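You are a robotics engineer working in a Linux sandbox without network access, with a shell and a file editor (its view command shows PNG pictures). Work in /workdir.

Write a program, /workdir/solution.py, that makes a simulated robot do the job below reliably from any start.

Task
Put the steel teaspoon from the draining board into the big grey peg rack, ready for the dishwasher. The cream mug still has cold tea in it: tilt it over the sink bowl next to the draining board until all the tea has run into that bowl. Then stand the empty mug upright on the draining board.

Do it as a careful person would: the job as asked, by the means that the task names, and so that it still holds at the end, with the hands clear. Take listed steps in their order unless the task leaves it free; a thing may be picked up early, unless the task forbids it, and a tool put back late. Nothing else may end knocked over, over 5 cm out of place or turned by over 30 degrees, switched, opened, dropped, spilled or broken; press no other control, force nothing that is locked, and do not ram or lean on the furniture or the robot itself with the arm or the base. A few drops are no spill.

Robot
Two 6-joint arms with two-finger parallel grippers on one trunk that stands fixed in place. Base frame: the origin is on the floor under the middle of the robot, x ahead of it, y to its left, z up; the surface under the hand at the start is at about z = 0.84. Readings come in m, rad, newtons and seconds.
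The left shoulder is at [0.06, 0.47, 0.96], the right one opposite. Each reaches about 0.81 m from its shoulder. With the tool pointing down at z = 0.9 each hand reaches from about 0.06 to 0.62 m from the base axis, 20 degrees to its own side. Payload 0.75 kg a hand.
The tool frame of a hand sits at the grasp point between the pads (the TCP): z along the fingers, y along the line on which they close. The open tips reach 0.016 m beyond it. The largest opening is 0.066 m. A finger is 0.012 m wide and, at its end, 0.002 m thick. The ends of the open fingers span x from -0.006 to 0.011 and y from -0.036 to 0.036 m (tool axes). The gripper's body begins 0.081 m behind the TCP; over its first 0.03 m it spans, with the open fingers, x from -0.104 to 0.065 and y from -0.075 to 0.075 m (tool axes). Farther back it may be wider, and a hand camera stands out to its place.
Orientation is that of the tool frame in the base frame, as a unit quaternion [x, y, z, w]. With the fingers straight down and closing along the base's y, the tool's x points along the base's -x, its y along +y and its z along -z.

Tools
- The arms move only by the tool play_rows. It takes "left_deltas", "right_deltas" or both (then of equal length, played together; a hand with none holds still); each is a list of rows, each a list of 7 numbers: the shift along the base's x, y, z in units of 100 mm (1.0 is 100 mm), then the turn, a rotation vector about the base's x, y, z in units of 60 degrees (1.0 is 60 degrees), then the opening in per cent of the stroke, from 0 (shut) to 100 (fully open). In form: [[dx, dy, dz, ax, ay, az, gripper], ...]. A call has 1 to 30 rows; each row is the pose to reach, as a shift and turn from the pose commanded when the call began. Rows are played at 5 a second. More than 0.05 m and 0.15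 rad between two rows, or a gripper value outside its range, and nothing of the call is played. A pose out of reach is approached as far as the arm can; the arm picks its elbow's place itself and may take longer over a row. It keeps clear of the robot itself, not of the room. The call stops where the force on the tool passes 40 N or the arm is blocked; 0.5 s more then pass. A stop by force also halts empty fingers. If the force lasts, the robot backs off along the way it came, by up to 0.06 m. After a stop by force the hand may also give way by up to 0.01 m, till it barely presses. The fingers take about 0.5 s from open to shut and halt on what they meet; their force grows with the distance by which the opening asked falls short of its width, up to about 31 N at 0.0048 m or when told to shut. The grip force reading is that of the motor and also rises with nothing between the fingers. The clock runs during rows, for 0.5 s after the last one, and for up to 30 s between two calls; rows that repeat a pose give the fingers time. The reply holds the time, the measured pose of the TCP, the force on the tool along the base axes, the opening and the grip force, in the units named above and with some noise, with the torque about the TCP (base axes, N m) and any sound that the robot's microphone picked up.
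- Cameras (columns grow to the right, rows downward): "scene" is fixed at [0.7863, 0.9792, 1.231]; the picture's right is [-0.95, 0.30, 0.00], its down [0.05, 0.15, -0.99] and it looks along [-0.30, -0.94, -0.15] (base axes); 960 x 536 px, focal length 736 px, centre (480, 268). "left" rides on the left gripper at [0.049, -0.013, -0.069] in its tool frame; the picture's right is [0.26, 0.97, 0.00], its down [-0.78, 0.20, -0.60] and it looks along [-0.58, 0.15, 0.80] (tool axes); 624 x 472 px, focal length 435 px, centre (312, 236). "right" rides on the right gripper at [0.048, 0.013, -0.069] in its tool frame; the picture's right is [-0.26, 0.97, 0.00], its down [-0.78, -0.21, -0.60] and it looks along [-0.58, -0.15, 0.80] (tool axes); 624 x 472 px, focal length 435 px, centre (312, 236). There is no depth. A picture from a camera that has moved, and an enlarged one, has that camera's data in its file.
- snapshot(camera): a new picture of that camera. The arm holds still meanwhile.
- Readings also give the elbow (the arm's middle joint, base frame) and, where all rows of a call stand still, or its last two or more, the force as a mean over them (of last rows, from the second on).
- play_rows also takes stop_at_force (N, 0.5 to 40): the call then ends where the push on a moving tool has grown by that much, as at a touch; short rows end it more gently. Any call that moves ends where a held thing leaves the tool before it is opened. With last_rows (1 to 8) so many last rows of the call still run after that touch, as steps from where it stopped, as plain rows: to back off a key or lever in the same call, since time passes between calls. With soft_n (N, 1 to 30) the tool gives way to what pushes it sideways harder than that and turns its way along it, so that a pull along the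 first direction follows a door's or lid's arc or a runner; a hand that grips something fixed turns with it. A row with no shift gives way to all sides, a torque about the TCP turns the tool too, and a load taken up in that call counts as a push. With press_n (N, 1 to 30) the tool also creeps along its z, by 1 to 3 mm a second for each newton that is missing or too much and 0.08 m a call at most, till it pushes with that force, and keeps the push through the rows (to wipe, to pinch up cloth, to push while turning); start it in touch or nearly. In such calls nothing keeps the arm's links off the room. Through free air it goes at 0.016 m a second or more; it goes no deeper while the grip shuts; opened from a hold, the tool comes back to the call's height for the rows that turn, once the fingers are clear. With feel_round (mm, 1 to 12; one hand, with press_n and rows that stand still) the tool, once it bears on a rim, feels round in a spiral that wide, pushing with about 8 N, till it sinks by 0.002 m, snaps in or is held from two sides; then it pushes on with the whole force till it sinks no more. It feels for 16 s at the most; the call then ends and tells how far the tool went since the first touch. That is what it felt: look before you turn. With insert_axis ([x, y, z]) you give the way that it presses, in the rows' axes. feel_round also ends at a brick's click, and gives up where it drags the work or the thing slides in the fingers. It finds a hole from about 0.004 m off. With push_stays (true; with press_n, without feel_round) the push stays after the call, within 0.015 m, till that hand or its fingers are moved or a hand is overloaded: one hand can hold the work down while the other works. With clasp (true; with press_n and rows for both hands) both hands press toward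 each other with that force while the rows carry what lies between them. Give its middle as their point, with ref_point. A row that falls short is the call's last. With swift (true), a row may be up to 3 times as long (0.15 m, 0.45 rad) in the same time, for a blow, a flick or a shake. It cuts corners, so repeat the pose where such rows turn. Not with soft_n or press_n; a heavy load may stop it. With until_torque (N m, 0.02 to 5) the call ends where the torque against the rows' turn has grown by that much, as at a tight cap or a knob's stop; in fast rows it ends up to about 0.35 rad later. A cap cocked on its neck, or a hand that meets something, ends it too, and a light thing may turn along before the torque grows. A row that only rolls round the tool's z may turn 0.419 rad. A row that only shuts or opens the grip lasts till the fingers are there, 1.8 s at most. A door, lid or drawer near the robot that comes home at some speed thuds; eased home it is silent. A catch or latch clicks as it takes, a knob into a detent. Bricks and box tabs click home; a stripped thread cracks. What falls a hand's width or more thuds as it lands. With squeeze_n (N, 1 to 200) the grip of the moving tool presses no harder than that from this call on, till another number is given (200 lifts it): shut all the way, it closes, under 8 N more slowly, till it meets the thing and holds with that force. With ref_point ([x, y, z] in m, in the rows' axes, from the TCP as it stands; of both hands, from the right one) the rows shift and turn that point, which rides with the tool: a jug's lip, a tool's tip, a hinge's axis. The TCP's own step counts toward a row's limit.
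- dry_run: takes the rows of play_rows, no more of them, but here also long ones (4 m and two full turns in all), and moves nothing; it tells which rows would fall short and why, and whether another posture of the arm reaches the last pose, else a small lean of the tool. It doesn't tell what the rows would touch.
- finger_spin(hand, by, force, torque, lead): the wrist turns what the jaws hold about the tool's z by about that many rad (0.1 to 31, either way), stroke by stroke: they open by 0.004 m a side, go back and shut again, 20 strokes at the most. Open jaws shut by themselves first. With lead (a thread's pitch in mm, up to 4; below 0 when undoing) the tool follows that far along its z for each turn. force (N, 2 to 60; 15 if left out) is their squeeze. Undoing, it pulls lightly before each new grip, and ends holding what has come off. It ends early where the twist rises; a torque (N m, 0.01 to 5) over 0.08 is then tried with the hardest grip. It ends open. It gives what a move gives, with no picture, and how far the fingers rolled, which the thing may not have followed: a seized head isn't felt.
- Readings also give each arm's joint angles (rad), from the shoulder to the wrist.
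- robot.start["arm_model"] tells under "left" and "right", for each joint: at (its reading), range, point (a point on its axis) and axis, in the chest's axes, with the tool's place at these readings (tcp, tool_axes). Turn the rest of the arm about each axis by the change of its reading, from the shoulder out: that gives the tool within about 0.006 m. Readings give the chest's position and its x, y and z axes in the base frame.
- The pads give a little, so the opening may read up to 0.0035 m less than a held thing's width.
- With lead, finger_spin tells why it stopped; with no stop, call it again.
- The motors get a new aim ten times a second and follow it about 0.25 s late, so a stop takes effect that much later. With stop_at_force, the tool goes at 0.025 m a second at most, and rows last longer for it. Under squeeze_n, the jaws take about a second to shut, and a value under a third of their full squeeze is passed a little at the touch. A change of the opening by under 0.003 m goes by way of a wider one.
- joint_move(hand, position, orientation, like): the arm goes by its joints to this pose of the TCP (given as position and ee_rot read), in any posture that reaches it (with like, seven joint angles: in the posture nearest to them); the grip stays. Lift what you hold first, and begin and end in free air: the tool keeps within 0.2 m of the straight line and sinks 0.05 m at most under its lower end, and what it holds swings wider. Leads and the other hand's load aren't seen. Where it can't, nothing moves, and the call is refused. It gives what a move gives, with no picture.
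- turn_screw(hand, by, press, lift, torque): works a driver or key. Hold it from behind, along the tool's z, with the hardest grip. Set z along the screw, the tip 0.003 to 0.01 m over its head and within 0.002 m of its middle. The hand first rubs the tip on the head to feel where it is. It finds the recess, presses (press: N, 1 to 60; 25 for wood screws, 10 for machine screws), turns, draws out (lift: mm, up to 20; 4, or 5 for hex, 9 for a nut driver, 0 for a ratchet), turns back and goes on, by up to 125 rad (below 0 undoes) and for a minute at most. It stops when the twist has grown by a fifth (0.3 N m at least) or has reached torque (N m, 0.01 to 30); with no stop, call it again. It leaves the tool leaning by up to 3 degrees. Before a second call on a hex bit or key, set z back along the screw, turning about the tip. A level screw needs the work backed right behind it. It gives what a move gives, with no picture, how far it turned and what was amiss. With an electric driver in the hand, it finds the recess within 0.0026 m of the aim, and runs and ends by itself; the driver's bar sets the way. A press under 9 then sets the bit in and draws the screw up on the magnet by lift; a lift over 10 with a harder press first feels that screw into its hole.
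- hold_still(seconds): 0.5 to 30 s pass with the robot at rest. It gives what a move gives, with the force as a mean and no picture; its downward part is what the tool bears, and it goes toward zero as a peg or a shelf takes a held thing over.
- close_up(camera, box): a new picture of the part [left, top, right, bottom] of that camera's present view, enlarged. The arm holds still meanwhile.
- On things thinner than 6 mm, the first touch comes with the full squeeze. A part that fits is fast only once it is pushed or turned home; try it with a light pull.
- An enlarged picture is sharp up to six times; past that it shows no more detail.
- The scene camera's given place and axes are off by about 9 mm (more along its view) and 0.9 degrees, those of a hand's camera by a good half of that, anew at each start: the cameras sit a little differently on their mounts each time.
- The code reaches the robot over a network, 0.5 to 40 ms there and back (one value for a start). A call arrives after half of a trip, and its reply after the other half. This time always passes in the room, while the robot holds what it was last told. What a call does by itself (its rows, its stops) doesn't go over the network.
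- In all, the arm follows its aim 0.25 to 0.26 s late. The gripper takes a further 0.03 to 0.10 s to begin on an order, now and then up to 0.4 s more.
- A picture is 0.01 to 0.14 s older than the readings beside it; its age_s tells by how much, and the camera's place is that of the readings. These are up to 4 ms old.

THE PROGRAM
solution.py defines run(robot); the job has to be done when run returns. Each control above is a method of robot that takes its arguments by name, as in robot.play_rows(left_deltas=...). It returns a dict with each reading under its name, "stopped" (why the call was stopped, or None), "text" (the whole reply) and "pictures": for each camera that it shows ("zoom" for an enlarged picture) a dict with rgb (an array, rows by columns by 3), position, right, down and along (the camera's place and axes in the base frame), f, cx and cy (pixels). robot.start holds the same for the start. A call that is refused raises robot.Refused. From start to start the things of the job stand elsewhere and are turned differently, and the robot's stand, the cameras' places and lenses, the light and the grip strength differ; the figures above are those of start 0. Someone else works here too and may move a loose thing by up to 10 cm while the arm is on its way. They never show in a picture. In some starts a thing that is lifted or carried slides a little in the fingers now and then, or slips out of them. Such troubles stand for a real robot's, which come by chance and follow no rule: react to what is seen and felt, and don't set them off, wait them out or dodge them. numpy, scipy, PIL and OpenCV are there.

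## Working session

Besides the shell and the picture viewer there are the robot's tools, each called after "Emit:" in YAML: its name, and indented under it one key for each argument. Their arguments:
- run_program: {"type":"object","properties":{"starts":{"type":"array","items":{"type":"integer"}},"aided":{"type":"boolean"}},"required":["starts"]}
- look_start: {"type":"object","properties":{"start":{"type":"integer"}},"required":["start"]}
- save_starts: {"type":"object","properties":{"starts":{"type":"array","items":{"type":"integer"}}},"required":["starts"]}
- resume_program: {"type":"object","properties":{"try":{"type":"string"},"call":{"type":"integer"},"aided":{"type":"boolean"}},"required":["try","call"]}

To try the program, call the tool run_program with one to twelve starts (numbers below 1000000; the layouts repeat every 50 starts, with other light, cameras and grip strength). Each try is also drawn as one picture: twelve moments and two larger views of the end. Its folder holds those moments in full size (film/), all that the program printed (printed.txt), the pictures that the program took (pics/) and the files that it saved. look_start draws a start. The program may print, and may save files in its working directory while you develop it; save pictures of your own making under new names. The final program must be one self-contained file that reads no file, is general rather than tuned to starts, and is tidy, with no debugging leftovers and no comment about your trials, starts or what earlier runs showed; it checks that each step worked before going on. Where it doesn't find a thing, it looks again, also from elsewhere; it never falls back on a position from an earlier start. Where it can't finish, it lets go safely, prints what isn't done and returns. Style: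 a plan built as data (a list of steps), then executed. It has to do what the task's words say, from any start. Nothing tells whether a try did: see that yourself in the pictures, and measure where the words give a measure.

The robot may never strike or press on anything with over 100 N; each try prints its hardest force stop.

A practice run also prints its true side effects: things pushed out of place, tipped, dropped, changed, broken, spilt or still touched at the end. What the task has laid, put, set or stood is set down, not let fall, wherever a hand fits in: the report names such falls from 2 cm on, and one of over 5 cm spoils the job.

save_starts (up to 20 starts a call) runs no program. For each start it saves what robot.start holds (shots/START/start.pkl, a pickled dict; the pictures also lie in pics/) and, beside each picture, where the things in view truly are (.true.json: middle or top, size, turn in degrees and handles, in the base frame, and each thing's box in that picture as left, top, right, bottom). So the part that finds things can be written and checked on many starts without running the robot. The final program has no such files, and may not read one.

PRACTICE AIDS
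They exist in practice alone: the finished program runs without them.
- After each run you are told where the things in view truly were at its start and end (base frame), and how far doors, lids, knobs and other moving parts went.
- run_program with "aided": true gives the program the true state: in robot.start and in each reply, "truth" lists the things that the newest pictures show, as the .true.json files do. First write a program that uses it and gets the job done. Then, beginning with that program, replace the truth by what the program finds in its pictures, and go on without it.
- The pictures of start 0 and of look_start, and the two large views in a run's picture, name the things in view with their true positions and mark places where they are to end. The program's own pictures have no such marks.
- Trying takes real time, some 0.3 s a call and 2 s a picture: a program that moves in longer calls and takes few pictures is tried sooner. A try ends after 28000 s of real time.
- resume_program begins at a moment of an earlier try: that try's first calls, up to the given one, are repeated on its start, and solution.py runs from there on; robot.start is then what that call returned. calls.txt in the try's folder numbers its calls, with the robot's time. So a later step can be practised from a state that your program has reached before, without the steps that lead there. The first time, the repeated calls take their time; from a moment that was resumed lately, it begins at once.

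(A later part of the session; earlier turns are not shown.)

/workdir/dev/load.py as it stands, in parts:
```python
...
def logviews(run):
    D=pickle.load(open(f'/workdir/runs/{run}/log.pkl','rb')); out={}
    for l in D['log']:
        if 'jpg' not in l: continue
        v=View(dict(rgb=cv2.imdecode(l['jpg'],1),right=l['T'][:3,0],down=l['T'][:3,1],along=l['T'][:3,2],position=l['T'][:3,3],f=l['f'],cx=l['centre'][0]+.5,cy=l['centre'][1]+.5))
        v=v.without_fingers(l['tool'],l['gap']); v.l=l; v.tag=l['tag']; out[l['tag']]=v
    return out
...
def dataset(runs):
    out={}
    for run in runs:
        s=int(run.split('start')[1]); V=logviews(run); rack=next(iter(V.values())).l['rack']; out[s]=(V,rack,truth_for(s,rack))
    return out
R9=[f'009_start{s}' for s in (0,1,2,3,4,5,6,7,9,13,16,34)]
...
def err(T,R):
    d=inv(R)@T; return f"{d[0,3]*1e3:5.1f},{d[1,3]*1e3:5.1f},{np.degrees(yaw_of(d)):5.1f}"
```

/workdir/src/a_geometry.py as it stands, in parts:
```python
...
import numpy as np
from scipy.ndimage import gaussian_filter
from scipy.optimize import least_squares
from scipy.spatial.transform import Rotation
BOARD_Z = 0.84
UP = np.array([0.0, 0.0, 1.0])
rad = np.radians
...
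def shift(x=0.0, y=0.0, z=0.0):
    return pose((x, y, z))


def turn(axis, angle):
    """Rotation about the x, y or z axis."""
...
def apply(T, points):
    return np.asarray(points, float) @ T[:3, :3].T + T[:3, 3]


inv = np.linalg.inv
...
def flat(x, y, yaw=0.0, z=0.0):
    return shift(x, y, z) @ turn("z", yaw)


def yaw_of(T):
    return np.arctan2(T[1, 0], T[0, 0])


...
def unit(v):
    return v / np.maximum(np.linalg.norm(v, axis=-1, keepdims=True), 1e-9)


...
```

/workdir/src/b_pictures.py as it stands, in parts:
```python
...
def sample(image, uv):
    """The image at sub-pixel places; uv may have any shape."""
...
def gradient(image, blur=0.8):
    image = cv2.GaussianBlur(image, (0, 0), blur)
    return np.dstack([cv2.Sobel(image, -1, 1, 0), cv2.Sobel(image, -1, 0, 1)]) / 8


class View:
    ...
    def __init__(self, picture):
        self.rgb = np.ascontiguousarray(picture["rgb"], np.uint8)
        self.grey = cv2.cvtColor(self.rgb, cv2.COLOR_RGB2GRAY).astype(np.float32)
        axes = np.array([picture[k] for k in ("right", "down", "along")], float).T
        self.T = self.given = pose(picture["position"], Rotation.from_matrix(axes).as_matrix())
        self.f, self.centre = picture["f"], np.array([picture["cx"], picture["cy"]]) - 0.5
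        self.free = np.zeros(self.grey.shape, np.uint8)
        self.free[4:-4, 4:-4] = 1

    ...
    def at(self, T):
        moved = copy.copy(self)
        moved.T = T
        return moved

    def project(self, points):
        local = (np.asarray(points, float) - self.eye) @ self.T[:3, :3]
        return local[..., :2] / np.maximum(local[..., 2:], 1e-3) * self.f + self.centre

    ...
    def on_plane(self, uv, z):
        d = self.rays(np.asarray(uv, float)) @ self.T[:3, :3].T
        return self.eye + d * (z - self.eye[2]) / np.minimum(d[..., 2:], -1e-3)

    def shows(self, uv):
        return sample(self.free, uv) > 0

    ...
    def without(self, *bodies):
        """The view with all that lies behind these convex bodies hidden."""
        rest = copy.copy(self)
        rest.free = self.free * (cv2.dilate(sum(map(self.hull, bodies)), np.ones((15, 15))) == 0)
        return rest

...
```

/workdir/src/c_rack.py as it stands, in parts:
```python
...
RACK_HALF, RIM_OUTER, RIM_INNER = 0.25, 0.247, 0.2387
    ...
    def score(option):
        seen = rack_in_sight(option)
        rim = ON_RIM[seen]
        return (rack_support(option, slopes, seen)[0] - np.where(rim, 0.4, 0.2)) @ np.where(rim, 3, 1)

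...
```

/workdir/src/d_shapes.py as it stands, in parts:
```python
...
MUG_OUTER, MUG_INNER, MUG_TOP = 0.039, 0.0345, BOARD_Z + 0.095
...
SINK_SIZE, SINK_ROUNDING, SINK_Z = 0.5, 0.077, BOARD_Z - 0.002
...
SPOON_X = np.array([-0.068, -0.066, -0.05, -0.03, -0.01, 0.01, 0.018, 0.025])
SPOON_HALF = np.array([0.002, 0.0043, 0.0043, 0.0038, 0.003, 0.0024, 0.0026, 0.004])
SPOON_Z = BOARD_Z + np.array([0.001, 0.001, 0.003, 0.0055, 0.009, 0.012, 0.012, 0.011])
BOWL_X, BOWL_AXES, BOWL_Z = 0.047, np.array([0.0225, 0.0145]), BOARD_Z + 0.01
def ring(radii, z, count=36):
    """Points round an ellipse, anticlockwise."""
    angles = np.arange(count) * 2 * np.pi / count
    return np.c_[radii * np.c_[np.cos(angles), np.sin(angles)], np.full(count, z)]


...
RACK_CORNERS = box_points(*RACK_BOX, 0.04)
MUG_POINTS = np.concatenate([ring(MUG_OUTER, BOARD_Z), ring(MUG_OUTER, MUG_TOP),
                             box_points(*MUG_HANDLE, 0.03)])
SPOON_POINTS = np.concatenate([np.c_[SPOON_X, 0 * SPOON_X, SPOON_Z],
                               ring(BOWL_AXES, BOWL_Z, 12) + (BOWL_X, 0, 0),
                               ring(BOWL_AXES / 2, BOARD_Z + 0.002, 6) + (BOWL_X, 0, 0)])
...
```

View /workdir/dev/m1.png

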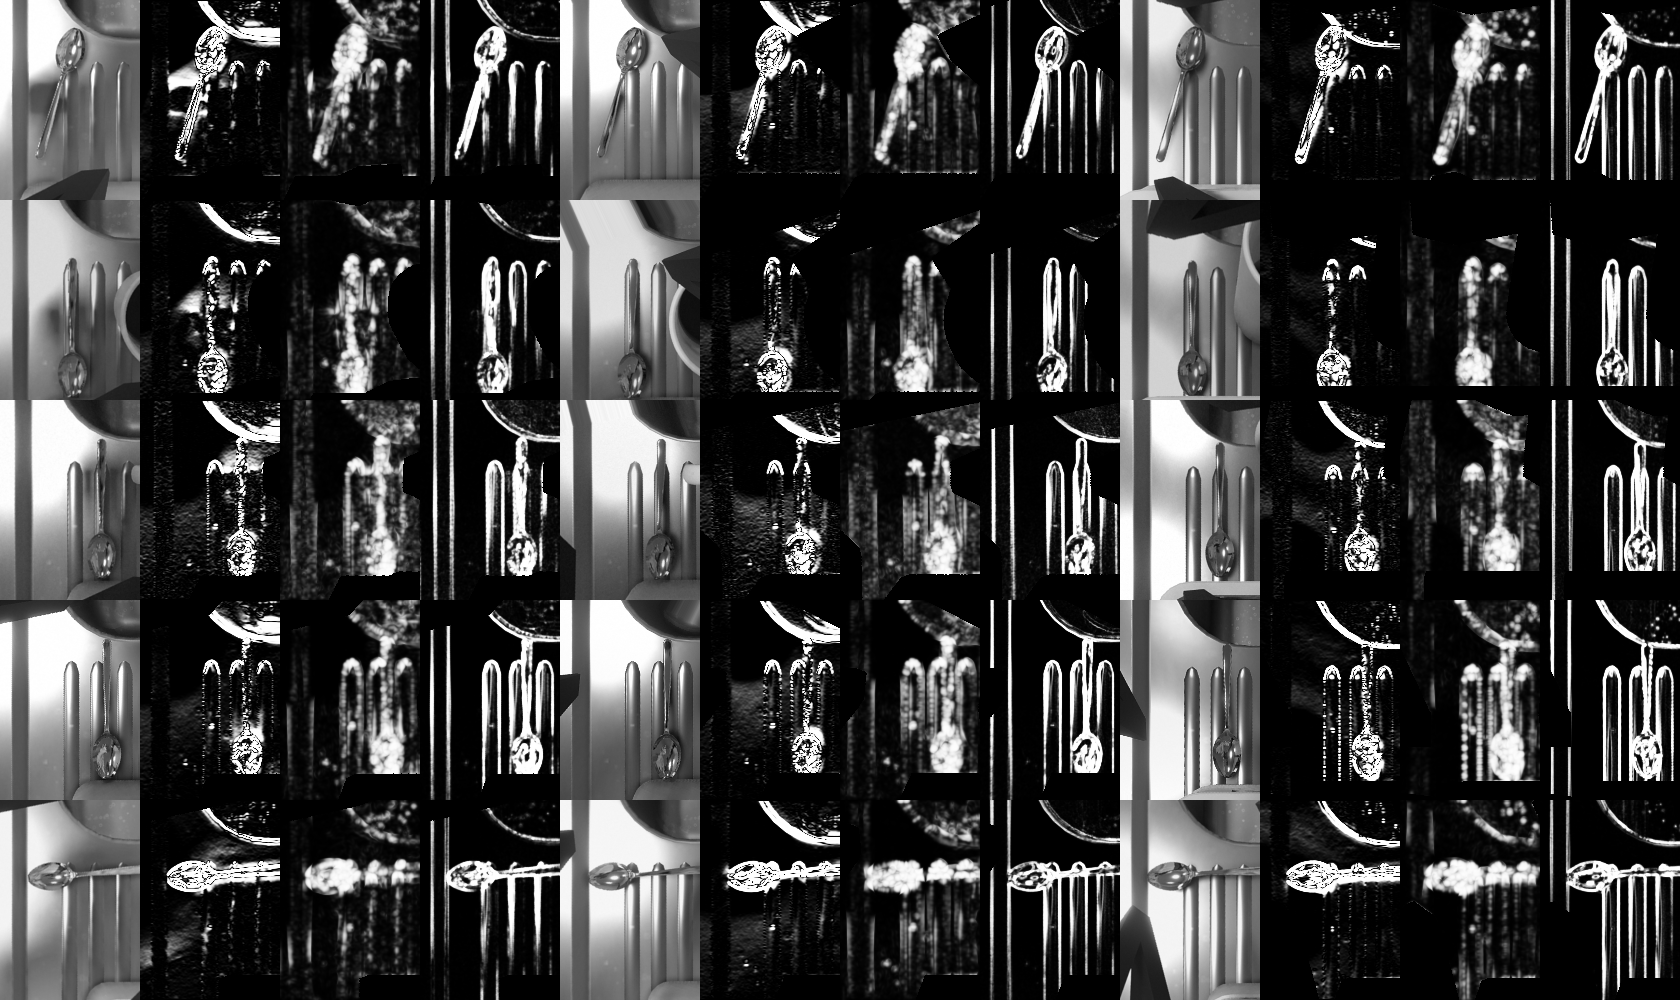

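```bash
cd /workdir; cat > src/f_finding.py <<'E'
# ---------------------------------------------------------------- finding things in pictures

PIXEL = 0.001


class Chart:
    """A level patch of a frame, on which pictures are redrawn as if seen from straight above.

    A field is an array on the chart. A template is a thing's points with a weight for each.
    """

    def __init__(self, frame, low, high, z):
        self.frame, self.z = frame @ shift(*low), z
        x, y = np.meshgrid(*(np.arange(0, b - a, PIXEL) for a, b in zip(low, high)))
        self.points = apply(self.frame, np.dstack([x, y, np.full_like(x, z)]))

    def draw(self, view, image):
        return sample(image, view.project(self.points))

    def edges(self, view):
        """Edges as complex numbers of size up to 1, their angle twice that of their normal."""
        slope = gradient(self.draw(view, view.shade), 0.6) @ (1, 1j)
        return slope ** 2 / (np.abs(slope) ** 2 + 0.05 ** 2) * self.draw(view, view.free)

    def glitter(self, view):
        """Fine detail that does not run along the chart's y, as the board's ribs do."""
        detail = np.abs(cv2.Laplacian(cv2.GaussianBlur(view.shade, (0, 0), 0.7), -1))
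        detail = self.draw(view, cv2.GaussianBlur(detail, (0, 0), 1))
        across = gradient(self.draw(view, view.shade), 0.5)[..., 1]
        return np.tanh((detail / 0.06) ** 2) * np.tanh((across / 0.03) ** 2) * self.draw(view, view.free)

    def search(self, clues, yaws):
        """The pose at which templates best match fields; a clue is a template and each view's field."""
        reach = int(max(np.abs(points[:, :2]).max() for (points, _), _ in clues) * 1.2 / PIXEL)
        shape = [next_fast_len(size + reach) for size in self.points.shape[:2]]
        spectra = [fft2(gaussian_filter(sum(fields), 1).astype(np.complex64), shape) for _, fields in clues]
        options = []
        for yaw in yaws:
            total = 0
            for ((points, weights), _), spectrum in zip(clues, spectra):
                kernel = np.zeros_like(spectrum)
                x, y = np.round(apply(turn("z", yaw), points)[:, :2] / PIXEL).astype(int).T
                np.add.at(kernel, (y, x), turned(weights, yaw))
                total = total + spectrum * fft2(kernel).conj()
            total = ifft2(total).real[:len(self.points), :len(self.points[0])]
            y, x = np.unravel_index(total.argmax(), total.shape)
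            options.append((total[y, x], self.frame @ flat(x * PIXEL, y * PIXEL, yaw)))
        return max(options, key=first)[1]

    def match(self, views, clues, T):
        """How well the clues bear out a pose, allowing for the heights of the templates' points."""
        total, back = 0, inv(self.frame)
        for (points, weights), fields in clues:
            for view, field in zip(views, fields):
                xy = apply(back, view.on_plane(view.project(apply(T, points)), self.z))[:, :2]
                values = map_coordinates(field, xy.T[::-1] / PIXEL, order=1)
                total += np.vdot(turned(weights, yaw_of(back @ T)), values).real
        return total

    def fit(self, views, clues, yaws):
        """The best pose, and its match for each full sight of the thing."""
        T = climb(functools.partial(self.match, views, clues), self.search(clues, yaws))
        points = apply(T, clues[0][0][0])
        sights = sum(view.shows(view.project(points)).mean() for view in views)
        return T, self.match(views, clues, T) / max(sights, 0.8)


def turned(weights, yaw):
    return weights * np.exp(2j * yaw) if np.iscomplexobj(weights) else weights


def climb(score, T):
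    """The nearby pose on the same level with the highest score."""
    best = score(T)
    for step in (0.002, 0.001, 0.0005):
        moves = [flat(*sign * step * move) for move in np.diag([1, 1, 15]) for sign in (-1, 1)]
        for _ in range(8):
            value, moved = max(((score(T @ move), T @ move) for move in moves), key=first)
            if value <= best:
                break
            best, T = value, moved
    return T


def along(corners, step=0.002):
    """Evenly spaced points on a line through these corners, and the normals to its right."""
    length = np.r_[0, np.cumsum(np.linalg.norm(np.diff(corners, axis=0), axis=1))]
    points = np.array([np.interp(np.arange(0, length[-1], step), length, c) for c in corners.T]).T
    return (points[1:] + points[:-1]) / 2, unit(np.cross(np.diff(points, axis=0), UP))


def edge_template(points, normals):
    return points, (normals @ (1, 1j, 0)) ** 2 / len(points)


def area_template(inside, outside):
    return np.r_[inside, outside], np.r_[np.full(len(inside), 1 / len(inside)),
                                         np.full(len(outside), -1 / len(outside))]


def spoon_templates():
    bowl = np.roll(ring(BOWL_AXES, BOWL_Z), 18, 0)[3:-2]
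    points, normals = along(np.concatenate([np.c_[SPOON_X, -SPOON_HALF, SPOON_Z], bowl + (BOWL_X, 0, 0),
                                            np.c_[SPOON_X, SPOON_HALF, SPOON_Z][::-1]]))
    inside = [points - 0.0005 * normals, points - 0.002 * normals]
    inside += [ring(BOWL_AXES * share, BOWL_Z - 0.004, int(110 * share)) + (BOWL_X, 0, 0)
               for share in (0.2, 0.45, 0.7)]
    outside = [points + gap * normals for gap in (0.003, 0.005)]
    return edge_template(points, normals), area_template(np.concatenate(inside), np.concatenate(outside))


SPOON_EDGE, SPOON_AREA = spoon_templates()
SINK_LINE = np.concatenate([[(0, 0.12, SINK_Z)], ring(SINK_ROUNDING, SINK_Z)[18:28]
                            + (SINK_ROUNDING, SINK_ROUNDING, 0), [(0.17, 0, SINK_Z)]])
SINK_EDGE = edge_template(*along(SINK_LINE))


def find_sink(views, rack):
    chart = Chart(rack @ shift(-RACK_HALF, RACK_HALF), (-0.15, 0.02), (0.32, 0.38), SINK_Z)
    views = [view.without(apply(rack, RACK_CORNERS)) for view in views]
    return chart.fit(views, [(SINK_EDGE, [*map(chart.edges, views)])], rad(np.arange(-6, 7, 1)))


def find_spoon(views, scene):
    chart = Chart(scene.sink, (-0.06, -0.22), (0.36, 0.03), BOARD_Z + 0.007)
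    bowl = np.r_[SINK_LINE, [(SINK_SIZE, 0, SINK_Z), (0, SINK_SIZE, SINK_Z)]]
    views = [view.without(apply(scene.rack, RACK_CORNERS), apply(scene.mug, MUG_POINTS),
                          apply(scene.sink, bowl)) for view in views]
    edges = [chart.edges(view) * EW for view in views]
    return chart.fit(views, [(SPOON_EDGE, edges), (SPOON_AREA, [*map(chart.glitter, views)])],
                     rad(np.arange(0, 360, 4)))
E
python3 - <<'E'
p='/workdir/src/a_geometry.py'; s=open(p).read()
s=s.replace("from scipy.ndimage import gaussian_filter\n","from scipy.fft import fft2, ifft2, next_fast_len\nfrom scipy.ndimage import gaussian_filter, map_coordinates\n"); open(p,'w').write(s)
p='/workdir/src/b_pictures.py'; s=open(p).read()
s=s.replace("""        axes = np.array([picture""","""        self.shade = np.log(self.grey + 40)
        axes = np.array([picture"""); open(p,'w').write(s)
E
cat > dev/t29.py <<'E'
exec(open('dev/load.py').read())
D=dataset(R9); EW=float(sys.argv[1])
for s,(V,rack,t) in D.items():
    F=t['sink']@shift(-0.256,-0.26); sc=NS(rack=rack,sink=F,mug=t['mug']); print(s,end=' '); t0=time.time()
    for tags in (['A','B','C'],['B'],['S1'],['S2'],['S3']):
        T,q=find_spoon([V[k] for k in tags],sc); print(''.join(tags),err(T,t['spoon']),f'{q:.2f}',end=' | ')
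    print(f'{time.time()-t0:.1f}')
E
python3 dev/t29.py 0.4 > /tmp/o1 & python3 dev/t29.py 0.0; wait; cat /tmp/o1
```

```text
0 ABC  -1.1, -0.0,  0.7 0.60 | B  -1.0,  0.5,  0.7 0.66 | S1  -0.5,  0.0,  0.3 0.64 | S2  -0.4,  1.4,  0.7 0.61 | S3  -1.5, -0.0,  1.3 0.61 | 1.9
1 ABC  -1.7,  0.2,  0.7 0.56 | B  -1.5, -0.0,  0.7 0.55 | S1  -0.7,  0.7, -0.1 0.56 | S2  -1.5, -0.5,  0.3 0.50 | S3  -2.1, -1.2,  0.9 0.56 | 2.0
2 ABC   0.3,  0.6,  0.4 0.53 | B  -1.1,  1.4,  0.0 0.50 | S1   0.9,  0.1,  0.9 0.58 | S2  -1.6,  0.9, -0.4 0.51 | S3   0.5,  0.0,  0.0 0.58 | 1.9
3 ABC  -1.0,  0.5, -0.3 0.64 | B  -1.5, -0.0, -1.1 0.63 | S1  -0.0, -0.0, -0.3 0.68 | S2   0.0,  0.0, -1.1 0.60 | S3   5.2,  9.0,-173.1 0.28 | 1.8
4 ABC  -0.5,  0.0,  0.3 0.62 | B   0.0,  0.0, -1.4 0.66 | S1  -0.6, -0.8,  0.3 0.67 | S2   1.4,  0.2, -0.6 0.60 | S3  -0.1, -0.8, -0.1 0.71 | 1.7
5 ABC   0.5, -2.0,  2.9 0.35 | B   0.5, -2.0,  4.1 0.38 | S1  -0.5, -1.5,  1.6 0.42 | S2  -2.5,  0.0, -0.3 0.31 | S3  -3.5,  0.5,  0.1 0.35 | 1.7
6 ABC  -7.0, -0.3, -0.1 0.51 | B  -7.0, -1.3, -0.6 0.55 | S1  -3.2, -0.2, -1.0 0.57 | S2  -8.2, -0.3,  1.3 0.50 | S3 -17.0, -1.9, -0.6 0.38 | 1.7
7 ABC  -1.5, -0.1,  1.1 0.56 | B  -1.3,  0.9,  0.7 0.63 | S1  -0.7,  0.1,  0.6 0.60 | S2  -1.4,  0.2,  0.1 0.69 | S3  -2.5, -0.3,  1.1 0.61 | 1.7
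9 ABC  -1.0,  1.0,  2.0 0.41 | B  -2.5,  1.5,  0.3 0.44 | S1  -1.0,  0.5,  1.1 0.47 | S2  -2.5,  1.0, -0.3 0.35 | S3  -2.0, -2.0,  3.7 0.39 | 1.6
13 ABC  -0.2,  0.5, -0.1 0.62 | B  -0.7,  0.5,  0.3 0.74 | S1  -2.1, -0.8,  0.4 0.68 | S2  -1.1, -0.3,  1.1 0.66 | S3   1.3,  0.1,  0.7 0.62 | 1.6
16 ABC  -0.0, -0.1,  0.9 0.45 | B   1.1,  0.9,  0.4 0.50 | S1   0.9, -0.9,  0.9 0.47 | S2  -0.4,  0.9,  0.9 0.50 | S3  -0.4,  0.9, -0.4 0.42 | 1.7
34 ABC  -0.5, -1.0,  1.1 0.38 | B  -2.5, -1.0, -0.1 0.46 | S1  -2.0, -2.0,  2.0 0.57 | S2  -2.5, -0.0,  0.6 0.53 | S3   0.5, -0.5, -0.3 0.50 | 1.7
0 ABC  -1.0, -0.0,  0.7 0.78 | B  -1.5,  0.5,  0.7 0.84 | S1  -0.5, -0.0,  0.3 0.77 | S2  -0.4,  1.0,  0.7 0.80 | S3  -1.5, -0.0,  1.3 0.76 | 1.9
1 ABC  -1.7, -0.3,  0.7 0.77 | B  -1.5, -0.0,  0.7 0.80 | S1  -0.7,  1.2,  0.3 0.75 | S2  -0.0, -1.0, -0.6 0.73 | S3  -2.1, -0.7,  0.4 0.81 | 1.8
2 ABC   0.7,  1.0,  0.9 0.72 | B  -1.1,  0.9,  0.0 0.70 | S1   0.7,  0.1,  0.9 0.75 | S2  -1.6,  0.9, -0.4 0.71 | S3   0.0,  0.0,  0.0 0.80 | 1.8
3 ABC  -1.0,  0.5, -0.7 0.79 | B  -1.0,  0.5, -0.7 0.80 | S1   0.0,  0.5, -0.7 0.84 | S2   0.0, -0.0, -1.1 0.80 | S3 -10.7, 27.4, 83.0 0.29 | 1.7
4 ABC  -0.5,  0.0, -0.1 0.82 | B   0.0,  0.5, -0.6 0.89 | S1  -0.7, -0.6, -0.1 0.85 | S2  -0.1,  0.3, -1.0 0.81 | S3  -0.1, -0.8, -0.1 0.94 | 1.6
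5 ABC   0.5, -1.0,  2.0 0.53 | B   0.0, -2.5,  4.1 0.56 | S1  -0.5, -1.0,  1.1 0.62 | S2  -1.5,  0.0, -0.3 0.55 | S3  -1.9, -3.0,  3.3 0.56 | 1.6
6 ABC  -7.0, -0.6,  0.3 0.70 | B  -7.0, -1.0,  0.3 0.78 | S1  -1.6,  0.3,  0.3 0.77 | S2  -8.2, -1.8, -0.4 0.75 | S3 -17.0, -1.9, -0.6 0.57 | 1.6
7 ABC  -1.5,  0.2,  1.1 0.72 | B  -1.3,  0.4,  0.7 0.81 | S1  -0.6,  0.4,  0.3 0.76 | S2  -1.4,  0.2,  0.6 0.90 | S3  -1.0, -0.3,  1.1 0.77 | 1.6
9 ABC  -1.0,  1.0,  1.6 0.61 | B  -1.5,  2.5, -0.1 0.68 | S1  -5.0,  0.8,  1.6 0.63 | S2  -2.5,  0.0, -1.1 0.55 | S3  -0.5,  0.5, -0.1 0.66 | 1.7
13 ABC  -0.2,  0.0,  0.3 0.84 | B  -1.2,  0.5,  0.7 1.02 | S1   1.4, -0.8,  0.4 0.84 | S2  -1.1, -0.3,  1.1 0.92 | S3   0.8,  0.5,  0.7 0.86 | 1.8
16 ABC   0.0,  0.0,  0.9 0.67 | B   1.0,  0.4,  0.4 0.76 | S1   0.4, -0.9,  0.9 0.68 | S2  -0.4,  0.4,  0.9 0.68 | S3   0.1,  0.9, -0.0 0.60 | 1.8
34 ABC  -0.5, -1.0,  0.3 0.60 | B  -2.5, -0.5, -0.1 0.71 | S1  -1.0, -2.0,  0.3 0.74 | S2  -1.0, -0.5, -0.3 0.79 | S3  -0.0, -0.0,  0.3 0.74 | 1.7
```

```bash
cd /workdir; python3 - <<'E'
p='/workdir/src/f_finding.py'; s=open(p).read()
i=s.index("def find_spoon")
s=s[:i]+'''def find_spoon(views, scene):
    chart = Chart(scene.sink, (-0.06, -0.22), (0.36, 0.03), BOARD_Z + 0.007)
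    views = [view.without(apply(scene.rack, RACK_CORNERS), apply(scene.mug, MUG_POINTS)) for view in views]
    clues = [(SPOON_EDGE, [0.4 * chart.edges(view) for view in views]),
             (SPOON_AREA, [chart.glitter(view) for view in views])]
    return chart.fit(views, clues, rad(np.arange(0, 360, 4)))
'''
open(p,'w').write(s)
E
cat > dev/t29.py <<'E'
exec(open('dev/load.py').read())
D=dataset(R9); neg=int(sys.argv[1])
for s,(V,rack,t) in D.items():
    F=t['sink']@shift(-0.256,-0.26); sc=NS(rack=rack,sink=F,mug=t['mug']); print(s,end=' '); t0=time.time()
    for tags in (['A','B','C'],['B'],['S1'],['S2'],['S3']):
        vs=[V[k].without(apply(t['spoon'],SPOON_POINTS)) if neg else V[k] for k in tags]
        T,q=find_spoon(vs,sc); print(*([''.join(tags),err(T,t['spoon'])] if not neg else []),f'{q:.2f}',end=' | ')
    print(f'{time.time()-t0:.1f}')
E
python3 dev/t29.py 1 > /tmp/o1 & python3 dev/t29.py 0; wait; cat /tmp/o1
```

```text
0 ABC  -1.0, -0.0,  0.7 0.78 | B  -1.5,  0.5,  0.7 0.84 | S1  -0.5, -0.0,  0.3 0.77 | S2  -0.4,  1.0,  0.7 0.80 | S3  -1.5, -0.0,  1.3 0.76 | 1.7
1 ABC  -1.5, -0.0,  0.7 0.74 | B  -1.5, -0.0,  0.7 0.78 | S1  -0.7,  1.2,  0.3 0.75 | S2  -0.0, -1.0, -0.6 0.71 | S3  -1.4, -0.8,  0.4 0.77 | 1.6
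2 ABC   0.7,  1.0,  0.9 0.72 | B  -1.1,  0.9,  0.0 0.70 | S1   0.7,  0.1,  0.9 0.75 | S2  -1.6,  0.9, -0.4 0.71 | S3   0.0,  0.0,  0.0 0.80 | 1.6
3 ABC  -1.0,  0.5, -0.7 0.79 | B  -1.0,  0.5, -0.7 0.80 | S1   0.0,  0.5, -0.7 0.84 | S2   0.0, -0.0, -1.1 0.80 | S3 -10.7, 27.4, 83.0 0.29 | 1.6
4 ABC  -0.5,  0.0, -0.1 0.82 | B   0.0,  0.5, -0.6 0.89 | S1  -0.7, -0.6, -0.1 0.85 | S2  -0.1,  0.3, -1.0 0.81 | S3  -0.1, -0.8, -0.1 0.94 | 1.6
5 ABC   0.5, -1.0,  2.0 0.53 | B   0.0, -2.5,  4.1 0.56 | S1  -0.5, -1.0,  1.1 0.62 | S2  -1.5,  0.0, -0.3 0.55 | S3  -1.9, -3.0,  3.3 0.56 | 1.6
6 ABC  -1.5, -0.7, -0.1 0.71 | B  -1.3, -1.0,  0.3 0.76 | S1   0.5,  0.0,  0.7 0.75 | S2   0.2, -1.0, -0.1 0.78 | S3  -2.4, -0.4,  0.4 0.64 | 1.6
7 ABC  -1.5,  0.2,  1.1 0.72 | B  -1.3,  0.4,  0.7 0.81 | S1  -0.6,  0.4,  0.3 0.76 | S2  -1.4,  0.2,  0.6 0.90 | S3  -1.0, -0.3,  1.1 0.77 | 1.6
9 ABC  -1.0,  1.0,  1.6 0.60 | B  -2.0,  2.5, -0.1 0.67 | S1  -1.0,  0.5,  1.1 0.69 | S2  -2.5,  0.0, -1.6 0.54 | S3  -2.0,  0.5, -0.1 0.64 | 1.6
13 ABC  -0.2,  0.0,  0.3 0.80 | B  -1.2,  0.5,  0.7 0.97 | S1  -0.1, -0.8,  0.4 0.84 | S2  -1.1, -0.3,  1.1 0.89 | S3   0.8,  0.5,  0.7 0.81 | 1.7
16 ABC   0.0,  0.0,  0.9 0.67 | B   1.0,  0.4,  0.4 0.76 | S1   0.4, -0.9,  0.9 0.68 | S2  -0.4,  0.4,  0.9 0.68 | S3   0.1,  0.9, -0.0 0.60 | 1.7
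34 ABC  -1.0, -1.0,  0.3 0.57 | B  -2.5, -0.5, -0.1 0.69 | S1  -1.0, -2.0,  0.3 0.73 | S2  -1.5, -0.5,  0.1 0.76 | S3  -0.0, -0.0,  0.3 0.71 | 1.6
0 0.21 | 0.34 | 0.25 | 0.31 | 0.31 | 1.7
1 0.21 | 0.30 | 0.25 | 0.26 | 0.33 | 1.6
2 0.23 | 0.32 | 0.24 | 0.38 | 0.32 | 1.6
3 0.24 | 0.27 | 0.24 | 0.29 | 0.28 | 1.7
4 0.25 | 0.28 | 0.22 | 0.39 | 0.28 | 1.7
5 0.19 | 0.20 | 0.25 | 0.29 | 0.29 | 1.8
6 0.30 | 0.42 | 0.29 | 0.24 | 0.44 | 1.6
7 0.31 | 0.32 | 0.22 | 0.32 | 0.33 | 1.6
9 0.22 | 0.35 | 0.24 | 0.36 | 0.30 | 1.6
13 0.33 | 0.39 | 0.24 | 0.27 | 0.28 | 1.7
16 0.20 | 0.18 | 0.24 | 0.31 | 0.32 | 1.7
34 0.20 | 0.34 | 0.29 | 0.31 | 0.43 | 1.6
```

```bash
cd /workdir; python3 - <<'E'
p='/workdir/src/f_finding.py'; s=open(p).read()
s=s.replace('''    def search(self, clues''','''    def cream(self, view):
        """Up to 1 where the view is yellower than the steel around."""
        r, g, b = cv2.GaussianBlur(view.rgb.astype(np.float32), (0, 0), 1).transpose(2, 0, 1)
        yellow = (np.minimum(r, g) - b) / (g + 30)
        steel = np.percentile(yellow[(view.free > 0) & (g > 50) & (g < 245)], 30)
        return self.draw(view, np.clip((yellow - steel) / 0.06 - 0.5, 0, 1) * (g > 45) * view.free)

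    def search(self, clues''')
s=s.replace('''SINK_LINE = np''','''RIM_EDGE = edge_template(ring(MUG_OUTER, MUG_TOP - 0.001, 90), ring(1, 0, 90))
RIM_AREA = area_template(*(np.concatenate([ring(radius, MUG_TOP, 72) for radius in radii])
                           for radii in ((0.035, 0.0375), (0.0405, 0.043))))
HANDLE_ARC = np.array([(0.045, 0, 0.08), (0.052, 0, 0.081), (0.06, 0, 0.079), (0.066, 0, 0.074),
                       (0.071, 0, 0.066), (0.074, 0, 0.055)]) + BOARD_Z * UP
HANDLE_AREA = area_template(*(np.concatenate([HANDLE_ARC + (0, y, 0) for y in sides])
                              for sides in ((-0.004, 0, 0.004), (-0.016, -0.011, 0.011, 0.016))))
SINK_LINE = np''')
s+='''

def find_mug(views, scene):
    chart = Chart(scene.sink, (-0.08, -0.22), (0.42, 0.08), MUG_TOP)
    cream = [chart.cream(view) for view in views]
    clues = [(RIM_AREA, cream), (RIM_EDGE, [0.5 * chart.edges(view) for view in views])]
    T, match = chart.fit(views, clues, [0])
    turns = [T @ turn("z", yaw) for yaw in rad(np.arange(0, 360, 2))]
    return max(turns, key=lambda T: chart.match(views, [(HANDLE_AREA, cream)], T)), match
'''
open(p,'w').write(s)
E
cat > dev/t32.py <<'E'
exec(open('dev/load.py').read())
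D=dataset(R9); neg=int(sys.argv[1]); ims=[]
for s,(V,rack,t) in D.items():
    F=t['sink']@shift(-0.256,-0.26); sc=NS(rack=rack,sink=F,mug=t['mug']); print(s,end=' '); t0=time.time()
    for tags in (['A','B','C'],['A'],['M1'],['M2'],['M1','M2']):
        vs=[V[k].without(apply(t['mug'],MUG_POINTS)) if neg else V[k] for k in tags]
        T,q=find_mug(vs,sc); print(*([''.join(tags),err(T,t['mug'])] if not neg else []),f'{q:.2f}',end=' | ')
    print(f'{time.time()-t0:.1f}')
    chart = Chart(sc.sink, (0, -0.18), (0.4, 0.08), MUG_TOP)
    ims.append(np.vstack([np.hstack([chart.draw(V[k],V[k].rgb)[::-1,:,::-1],np.dstack([255*chart.cream(V[k])[::-1]]*3)]) for k in ('A','M1')]))
if not neg: cv2.imwrite('dev/m1.png',cv2.resize(np.vstack([np.hstack(ims[k:k+4]) for k in range(0,len(ims),4)]).astype(np.uint8),None,fx=.5,fy=.5,interpolation=cv2.INTER_AREA))
E
python3 dev/t32.py 1 > /tmp/o1 & python3 dev/t32.py 0; wait; cat /tmp/o1
```

```text
0 ABC   1.5, -2.1, 94.7 0.75 | A   1.3, -1.6,  0.3 0.87 | M1   1.8,  0.6, -1.4 0.84 | M2   1.3,  0.4,  1.0 1.16 | M1M2   1.8,  0.6,  0.6 0.99 | 0.4
1 ABC   2.1,  1.8,-134.3 0.65 | A   3.1,  1.3, -0.9 0.64 | M1   2.8,  1.0, -0.7 0.76 | M2   1.9, -0.3,  0.3 0.96 | M1M2   2.2, -0.7,  1.9 0.83 | 0.3
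2 ABC   0.9, -3.4,  3.4 0.93 | A   0.9, -3.4,  5.4 0.93 | M1   0.5, -0.4,  0.9 0.80 | M2   1.0, -0.4, -0.0 1.17 | M1M2   1.0, -0.3, -0.3 0.97 | 0.3
3 ABC  -0.8, -1.5,  6.3 0.64 | A  -1.3, -0.1, 38.3 0.73 | M1  -0.6,  1.1,  6.4 0.79 | M2   1.1,  0.6,  0.4 1.14 | M1M2   1.0,  1.1,  0.0 0.92 | 0.4
4 ABC  -1.3,  0.7,-134.4 0.77 | A  -1.3,  0.7, 11.6 0.77 | M1  -1.7,  0.1, 10.0 0.86 | M2   1.3,  0.5,  1.6 1.16 | M1M2  -0.8,  0.8,  1.6 0.91 | 0.4
5 ABC   0.5, -0.3,  1.0 0.87 | A  -0.3,  0.5, -0.7 0.77 | M1   1.1, -1.6,  1.3 0.85 | M2   0.5, -0.3, -3.6 1.31 | M1M2   0.5, -0.3, -2.1 1.05 | 0.3
6 ABC   0.8,  0.3,168.7 0.83 | A   2.6, -0.9,-170.3 0.85 | M1   0.6, -1.1,  1.0 0.91 | M2   1.2, -0.7,  1.7 1.24 | M1M2   1.2, -0.7,  1.7 1.07 | 0.3
7 ABC   2.6,  0.4, -0.4 0.71 | A   2.9, -0.1,  0.4 0.78 | M1   2.8, -0.1,  1.3 0.52 | M2   0.8, -2.4,-122.0 0.97 | M1M2   0.8, -2.4,  0.9 0.73 | 0.3
9 ABC  -1.0,  1.0, -2.3 0.76 | A  -2.5, -0.5, -4.4 0.84 | M1  -1.0, -1.0, -0.6 0.86 | M2  -0.0,  0.0,  2.0 1.25 | M1M2  -1.0,  0.0, -0.3 1.03 | 0.3
13 ABC   1.5,  1.0, -1.6 0.65 | A   1.0, -1.0,  1.7 0.76 | M1   0.5, -1.5,  3.0 0.72 | M2   1.0,  0.0, -0.4 1.12 | M1M2   1.0,  0.0,  0.0 0.91 | 0.3
16 ABC   2.5,  0.3, -1.3 0.59 | A   2.6, -0.2, -1.3 0.67 | M1  -3.5, -2.6,  0.6 0.74 | M2   0.6, -0.1,-11.0 1.16 | M1M2   0.8, -1.1,  1.3 0.93 | 0.3
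34 ABC   1.7,  2.0, -1.0 0.95 | A   1.8,  1.4, -1.7 0.73 | M1   0.6,  2.2,  0.9 0.85 | M2   1.4,  0.9, -0.7 1.26 | M1M2   1.3,  1.4, -2.0 1.02 | 0.3
0 0.17 | 0.33 | 0.47 | 0.18 | 0.47 | 0.4
1 0.17 | 0.31 | 0.24 | 0.22 | 0.24 | 0.3
2 0.10 | 0.28 | 0.23 | 0.21 | 0.14 | 0.3
3 0.39 | 0.39 | 0.18 | 0.19 | 0.23 | 0.3
4 0.29 | 0.39 | 0.17 | 0.20 | 0.21 | 0.3
5 0.11 | 0.18 | 0.15 | 0.25 | 0.17 | 0.3
6 0.25 | 0.22 | 0.32 | 0.15 | 0.32 | 0.3
7 0.21 | 0.24 | 0.23 | 0.24 | 0.22 | 0.3
9 0.31 | 0.22 | 0.19 | 0.18 | 0.16 | 0.3
13 0.15 | 0.25 | 0.43 | 0.44 | 0.43 | 0.3
16 0.36 | 0.36 | 0.20 | 0.19 | 0.22 | 0.3
34 0.41 | 0.41 | 0.20 | 0.24 | 0.24 | 0.3
```

View /workdir/dev/m1.png

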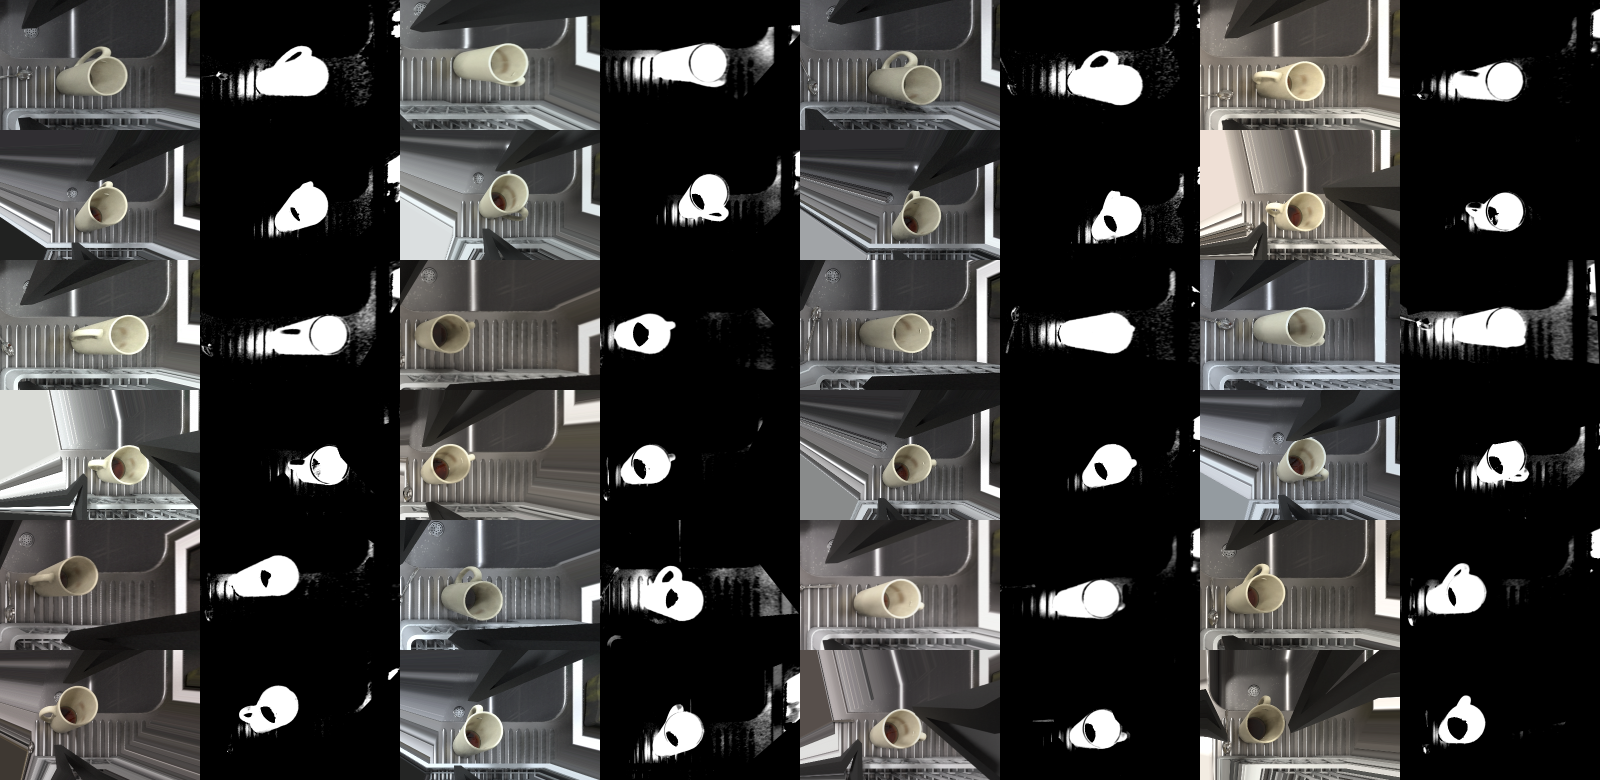

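```bash
cd /workdir; python3 - <<'E'
p='/workdir/src/f_finding.py'; s=open(p).read()
s=s.replace("np.clip((yellow - steel) / 0.06 - 0.5, 0, 1) * (g > 45) * view.free","np.clip((yellow - steel - 0.03) / 0.09, 0, 1) * (g > 45) * view.free")
s=s.replace('''SINK_LINE = np''','''HANDLE_EDGE = edge_template(*along(np.r_[HANDLE_ARC - (0, 0.0065, 0.002), HANDLE_ARC[::-1] + (0, 0.0065, -0.002)]))
SINK_LINE = np''')
i=s.index("def find_mug")
s=s[:i]+'''def find_mug(views, scene):
    chart = Chart(scene.sink, (-0.08, -0.22), (0.42, 0.08), MUG_TOP)
    cream, edges = [chart.cream(view) for view in views], [0.5 * chart.edges(view) for view in views]
    T, match = chart.fit(views, [(RIM_AREA, cream), (RIM_EDGE, edges)], [0])
    turns = [T @ turn("z", yaw) for yaw in rad(np.arange(0, 360, 2))]
    handle = [chart.match(views, [(HANDLE_AREA, cream), (HANDLE_EDGE, edges)], T) for T in turns]
    return turns[np.argmax(handle)], (match, max(handle), max(np.roll(handle, -np.argmax(handle))[10:-10]))
'''
open(p,'w').write(s)
p='/workdir/dev/t32.py'; s=open(p).read()
s=s.replace("f'{q:.2f}'","'/'.join(f'{x:.2f}' for x in q[:1 if neg else 3])").replace("['A','B','C'],['A'],","['A'],"); open(p,'w').write(s)
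E
python3 dev/t32.py 1 > /tmp/o1 & python3 dev/t32.py 0; wait; cat /tmp/o1
```

```text
0 A   1.3, -1.6,  0.6 0.85/0.40/0.22 | M1   1.8,  0.6, -1.4 0.84/0.45/0.16 | M2   1.8,  0.6, -0.6 1.21/1.08/0.13 | M1M2   1.8,  0.6, -1.0 1.03/1.49/0.18 | 0.5
1 A   2.8,  1.7, -2.0 0.65/0.45/0.27 | M1   2.8,  1.0, -0.7 0.72/0.72/0.20 | M2   1.9, -0.3,  2.3 1.05/0.86/0.41 | M1M2   2.6, -0.4,  1.4 0.86/1.62/0.54 | 0.3
2 A   1.0, -3.4,  1.6 0.90/0.45/0.21 | M1  -0.0, -0.3, -2.0 0.82/0.50/0.17 | M2   1.0, -0.4, -0.0 1.23/1.33/0.11 | M1M2   1.0, -0.4,  0.4 1.01/1.83/0.14 | 0.3
3 A  -1.3, -0.1, 10.3 0.75/0.52/0.23 | M1   5.1,  3.3,  9.4 0.71/0.42/0.20 | M2   1.1,  0.6, -1.6 1.07/0.77/0.08 | M1M2   1.0,  1.1, -2.0 0.87/0.97/0.27 | 0.3
4 A  -1.3,  0.7, 11.6 0.78/0.47/0.29 | M1  -2.2,  0.0,  9.6 0.83/0.43/0.18 | M2   1.3,  0.5, -0.4 1.19/0.91/0.15 | M1M2   1.2,  1.0, -1.1 0.90/1.01/0.23 | 0.3
5 A  -0.9,  0.2, -0.0 0.78/0.79/0.12 | M1   0.0, -0.1,  2.3 0.80/0.43/0.16 | M2   0.5, -0.3,-105.6 1.25/0.23/0.22 | M1M2   0.5, -0.3,  1.9 1.01/0.65/0.40 | 0.3
6 A   0.8, -0.1,-167.0 0.83/0.24/0.19 | M1   0.6, -1.1,  2.4 0.92/0.48/0.14 | M2   1.2, -0.7, -0.3 1.26/0.81/0.11 | M1M2   1.2, -0.7,  1.7 1.08/1.27/0.17 | 0.3
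7 A   2.9, -0.1,  0.4 0.80/0.46/0.22 | M1   5.4, -4.4,  8.4 0.47/0.58/0.18 | M2   0.8, -2.4,-58.7 1.02/0.30/0.23 | M1M2   1.6, -1.9,  0.3 0.76/0.53/0.45 | 0.3
9 A  -2.5, -0.5, -0.0 0.82/0.46/0.19 | M1  -1.5,  0.5, -1.6 0.84/0.70/0.14 | M2  -0.0,  0.0, -0.0 1.23/0.75/0.22 | M1M2  -1.0,  0.5, -1.3 1.02/1.51/0.36 | 0.3
13 A   1.0,  0.5, -1.1 0.80/0.69/0.14 | M1  -0.5, -1.0,  3.3 0.69/0.33/0.19 | M2   1.0,  0.0,  0.0 1.18/1.22/0.11 | M1M2   1.0, -0.0,  0.0 0.92/1.58/0.25 | 0.3
16 A   2.6, -0.2,  0.7 0.68/0.41/0.15 | M1  -3.5, -2.6, -0.7 0.74/0.28/0.20 | M2   0.7, -0.6, -9.9 1.12/0.16/0.12 | M1M2   0.8, -1.1,  1.3 0.90/0.58/0.26 | 0.3
34 A   1.3,  1.4, -1.7 0.69/0.42/0.16 | M1   0.6,  2.2, -3.1 0.88/0.64/0.11 | M2   1.4,  0.9,  1.3 1.24/0.69/0.13 | M1M2   1.3,  1.4, -0.7 1.01/1.42/0.14 | 0.4
0 0.34 | 0.46 | 0.16 | 0.46 | 0.3
1 0.21 | 0.39 | 0.21 | 0.17 | 0.4
2 0.27 | 0.19 | 0.19 | 0.12 | 0.3
3 0.40 | 0.16 | 0.18 | 0.21 | 0.3
4 0.38 | 0.15 | 0.18 | 0.20 | 0.3
5 0.15 | 0.15 | 0.19 | 0.17 | 0.3
6 0.19 | 0.31 | 0.15 | 0.31 | 0.3
7 0.23 | 0.18 | 0.21 | 0.19 | 0.3
9 0.19 | 0.21 | 0.18 | 0.21 | 0.3
13 0.19 | 0.44 | 0.33 | 0.44 | 0.3
16 0.37 | 0.17 | 0.18 | 0.21 | 0.3
34 0.40 | 0.18 | 0.24 | 0.24 | 0.3
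```

```bash
cd /workdir; ls -d runs/01[5-9]* runs/02*; cat > dev/t33.py <<'E'
exec(open('dev/load.py').read())
ims=[]
for r in sorted(glob.glob('runs/019_start*')):
    V=logviews(r[5:])
    if 'racked' in V: ims.append(V['racked'].rgb[...,::-1]); print(r,V['racked'].l['truth'])
V=logviews('024_start13'); ims.append(V['hover'].rgb[...,::-1]*(0.5+0.5*V['hover'].free[...,None]))
V=logviews(r[5:]); ims.append(V['spoon over'].rgb[...,::-1]*(0.5+0.5*V['spoon over'].free[...,None]))
while len(ims)%3: ims.append(ims[0]*0)
cv2.imwrite('dev/m1.png',np.vstack([np.hstack(ims[k:k+3]) for k in range(0,len(ims),3)]).astype(np.uint8))
E
python3 dev/t33.py
```

```text
runs/015_start0
runs/016_start0
runs/017_start0
runs/017_start2
runs/017_start50
runs/018_start0
runs/018_start2
runs/018_start5
runs/019_start0
runs/019_start2
runs/019_start5
runs/019_start7
runs/020_start13
runs/021_start13
runs/022_start13
runs/023_start13
runs/024_start13
runs/019_start0 {'name': 'teaspoon', 'centre': [0.499, -0.332, 0.86], 'size': [0.14, 0.029, 0.014], 'yaw': -90.0, 'tilt': 0, 'foot_top_z': [0.853, 0.867], 'handles': [[0.498, -0.312, 0.86]]}
runs/019_start2 {'name': 'teaspoon', 'centre': [0.529, -0.326, 0.86], 'size': [0.14, 0.029, 0.014], 'yaw': -89.0, 'tilt': 5, 'foot_top_z': [0.852, 0.868], 'handles': [[0.529, -0.307, 0.86]]}Traceback (most recent call last):
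  File "/workdir/dev/t33.py", line 4, in <module>
    V=logviews(r[5:])
  File "<string>", line 23, in logviews
FileNotFoundError: [Errno 2] No such file or directory: '/workdir/runs/019_start7/log.pkl'
```

View /workdir/dev/m1.png

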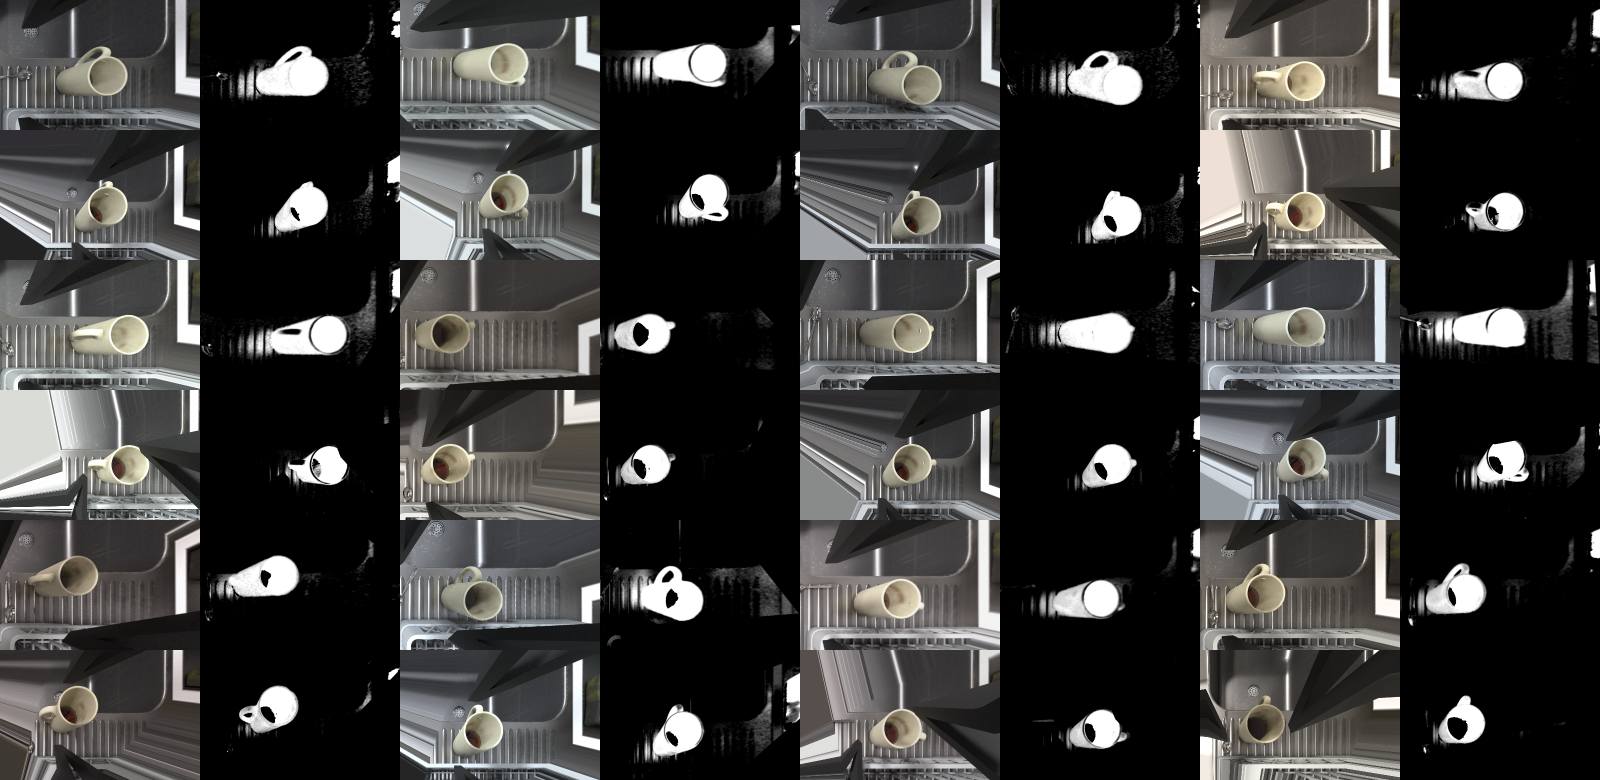

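```bash
cd /workdir; cat > dev/t33.py <<'E'
exec(open('dev/load.py').read())
ims=[]
for r in ('019_start0','019_start2'):
    V=logviews(r); ims.append(V['racked'].rgb[...,::-1]); ims.append(V['spoon over'].rgb[...,::-1]*(0.5+0.5*V['spoon over'].free[...,None]))
ims.append(V['spoon up'].rgb[...,::-1])
V=logviews('024_start13'); ims.append(V['hover'].rgb[...,::-1]*(0.5+0.5*V['hover'].free[...,None]))
cv2.imwrite('dev/m1.png',np.vstack([np.hstack(ims[k:k+3]) for k in range(0,len(ims),3)]).astype(np.uint8))
E
python3 dev/t33.py
```

```text
(no output)
```

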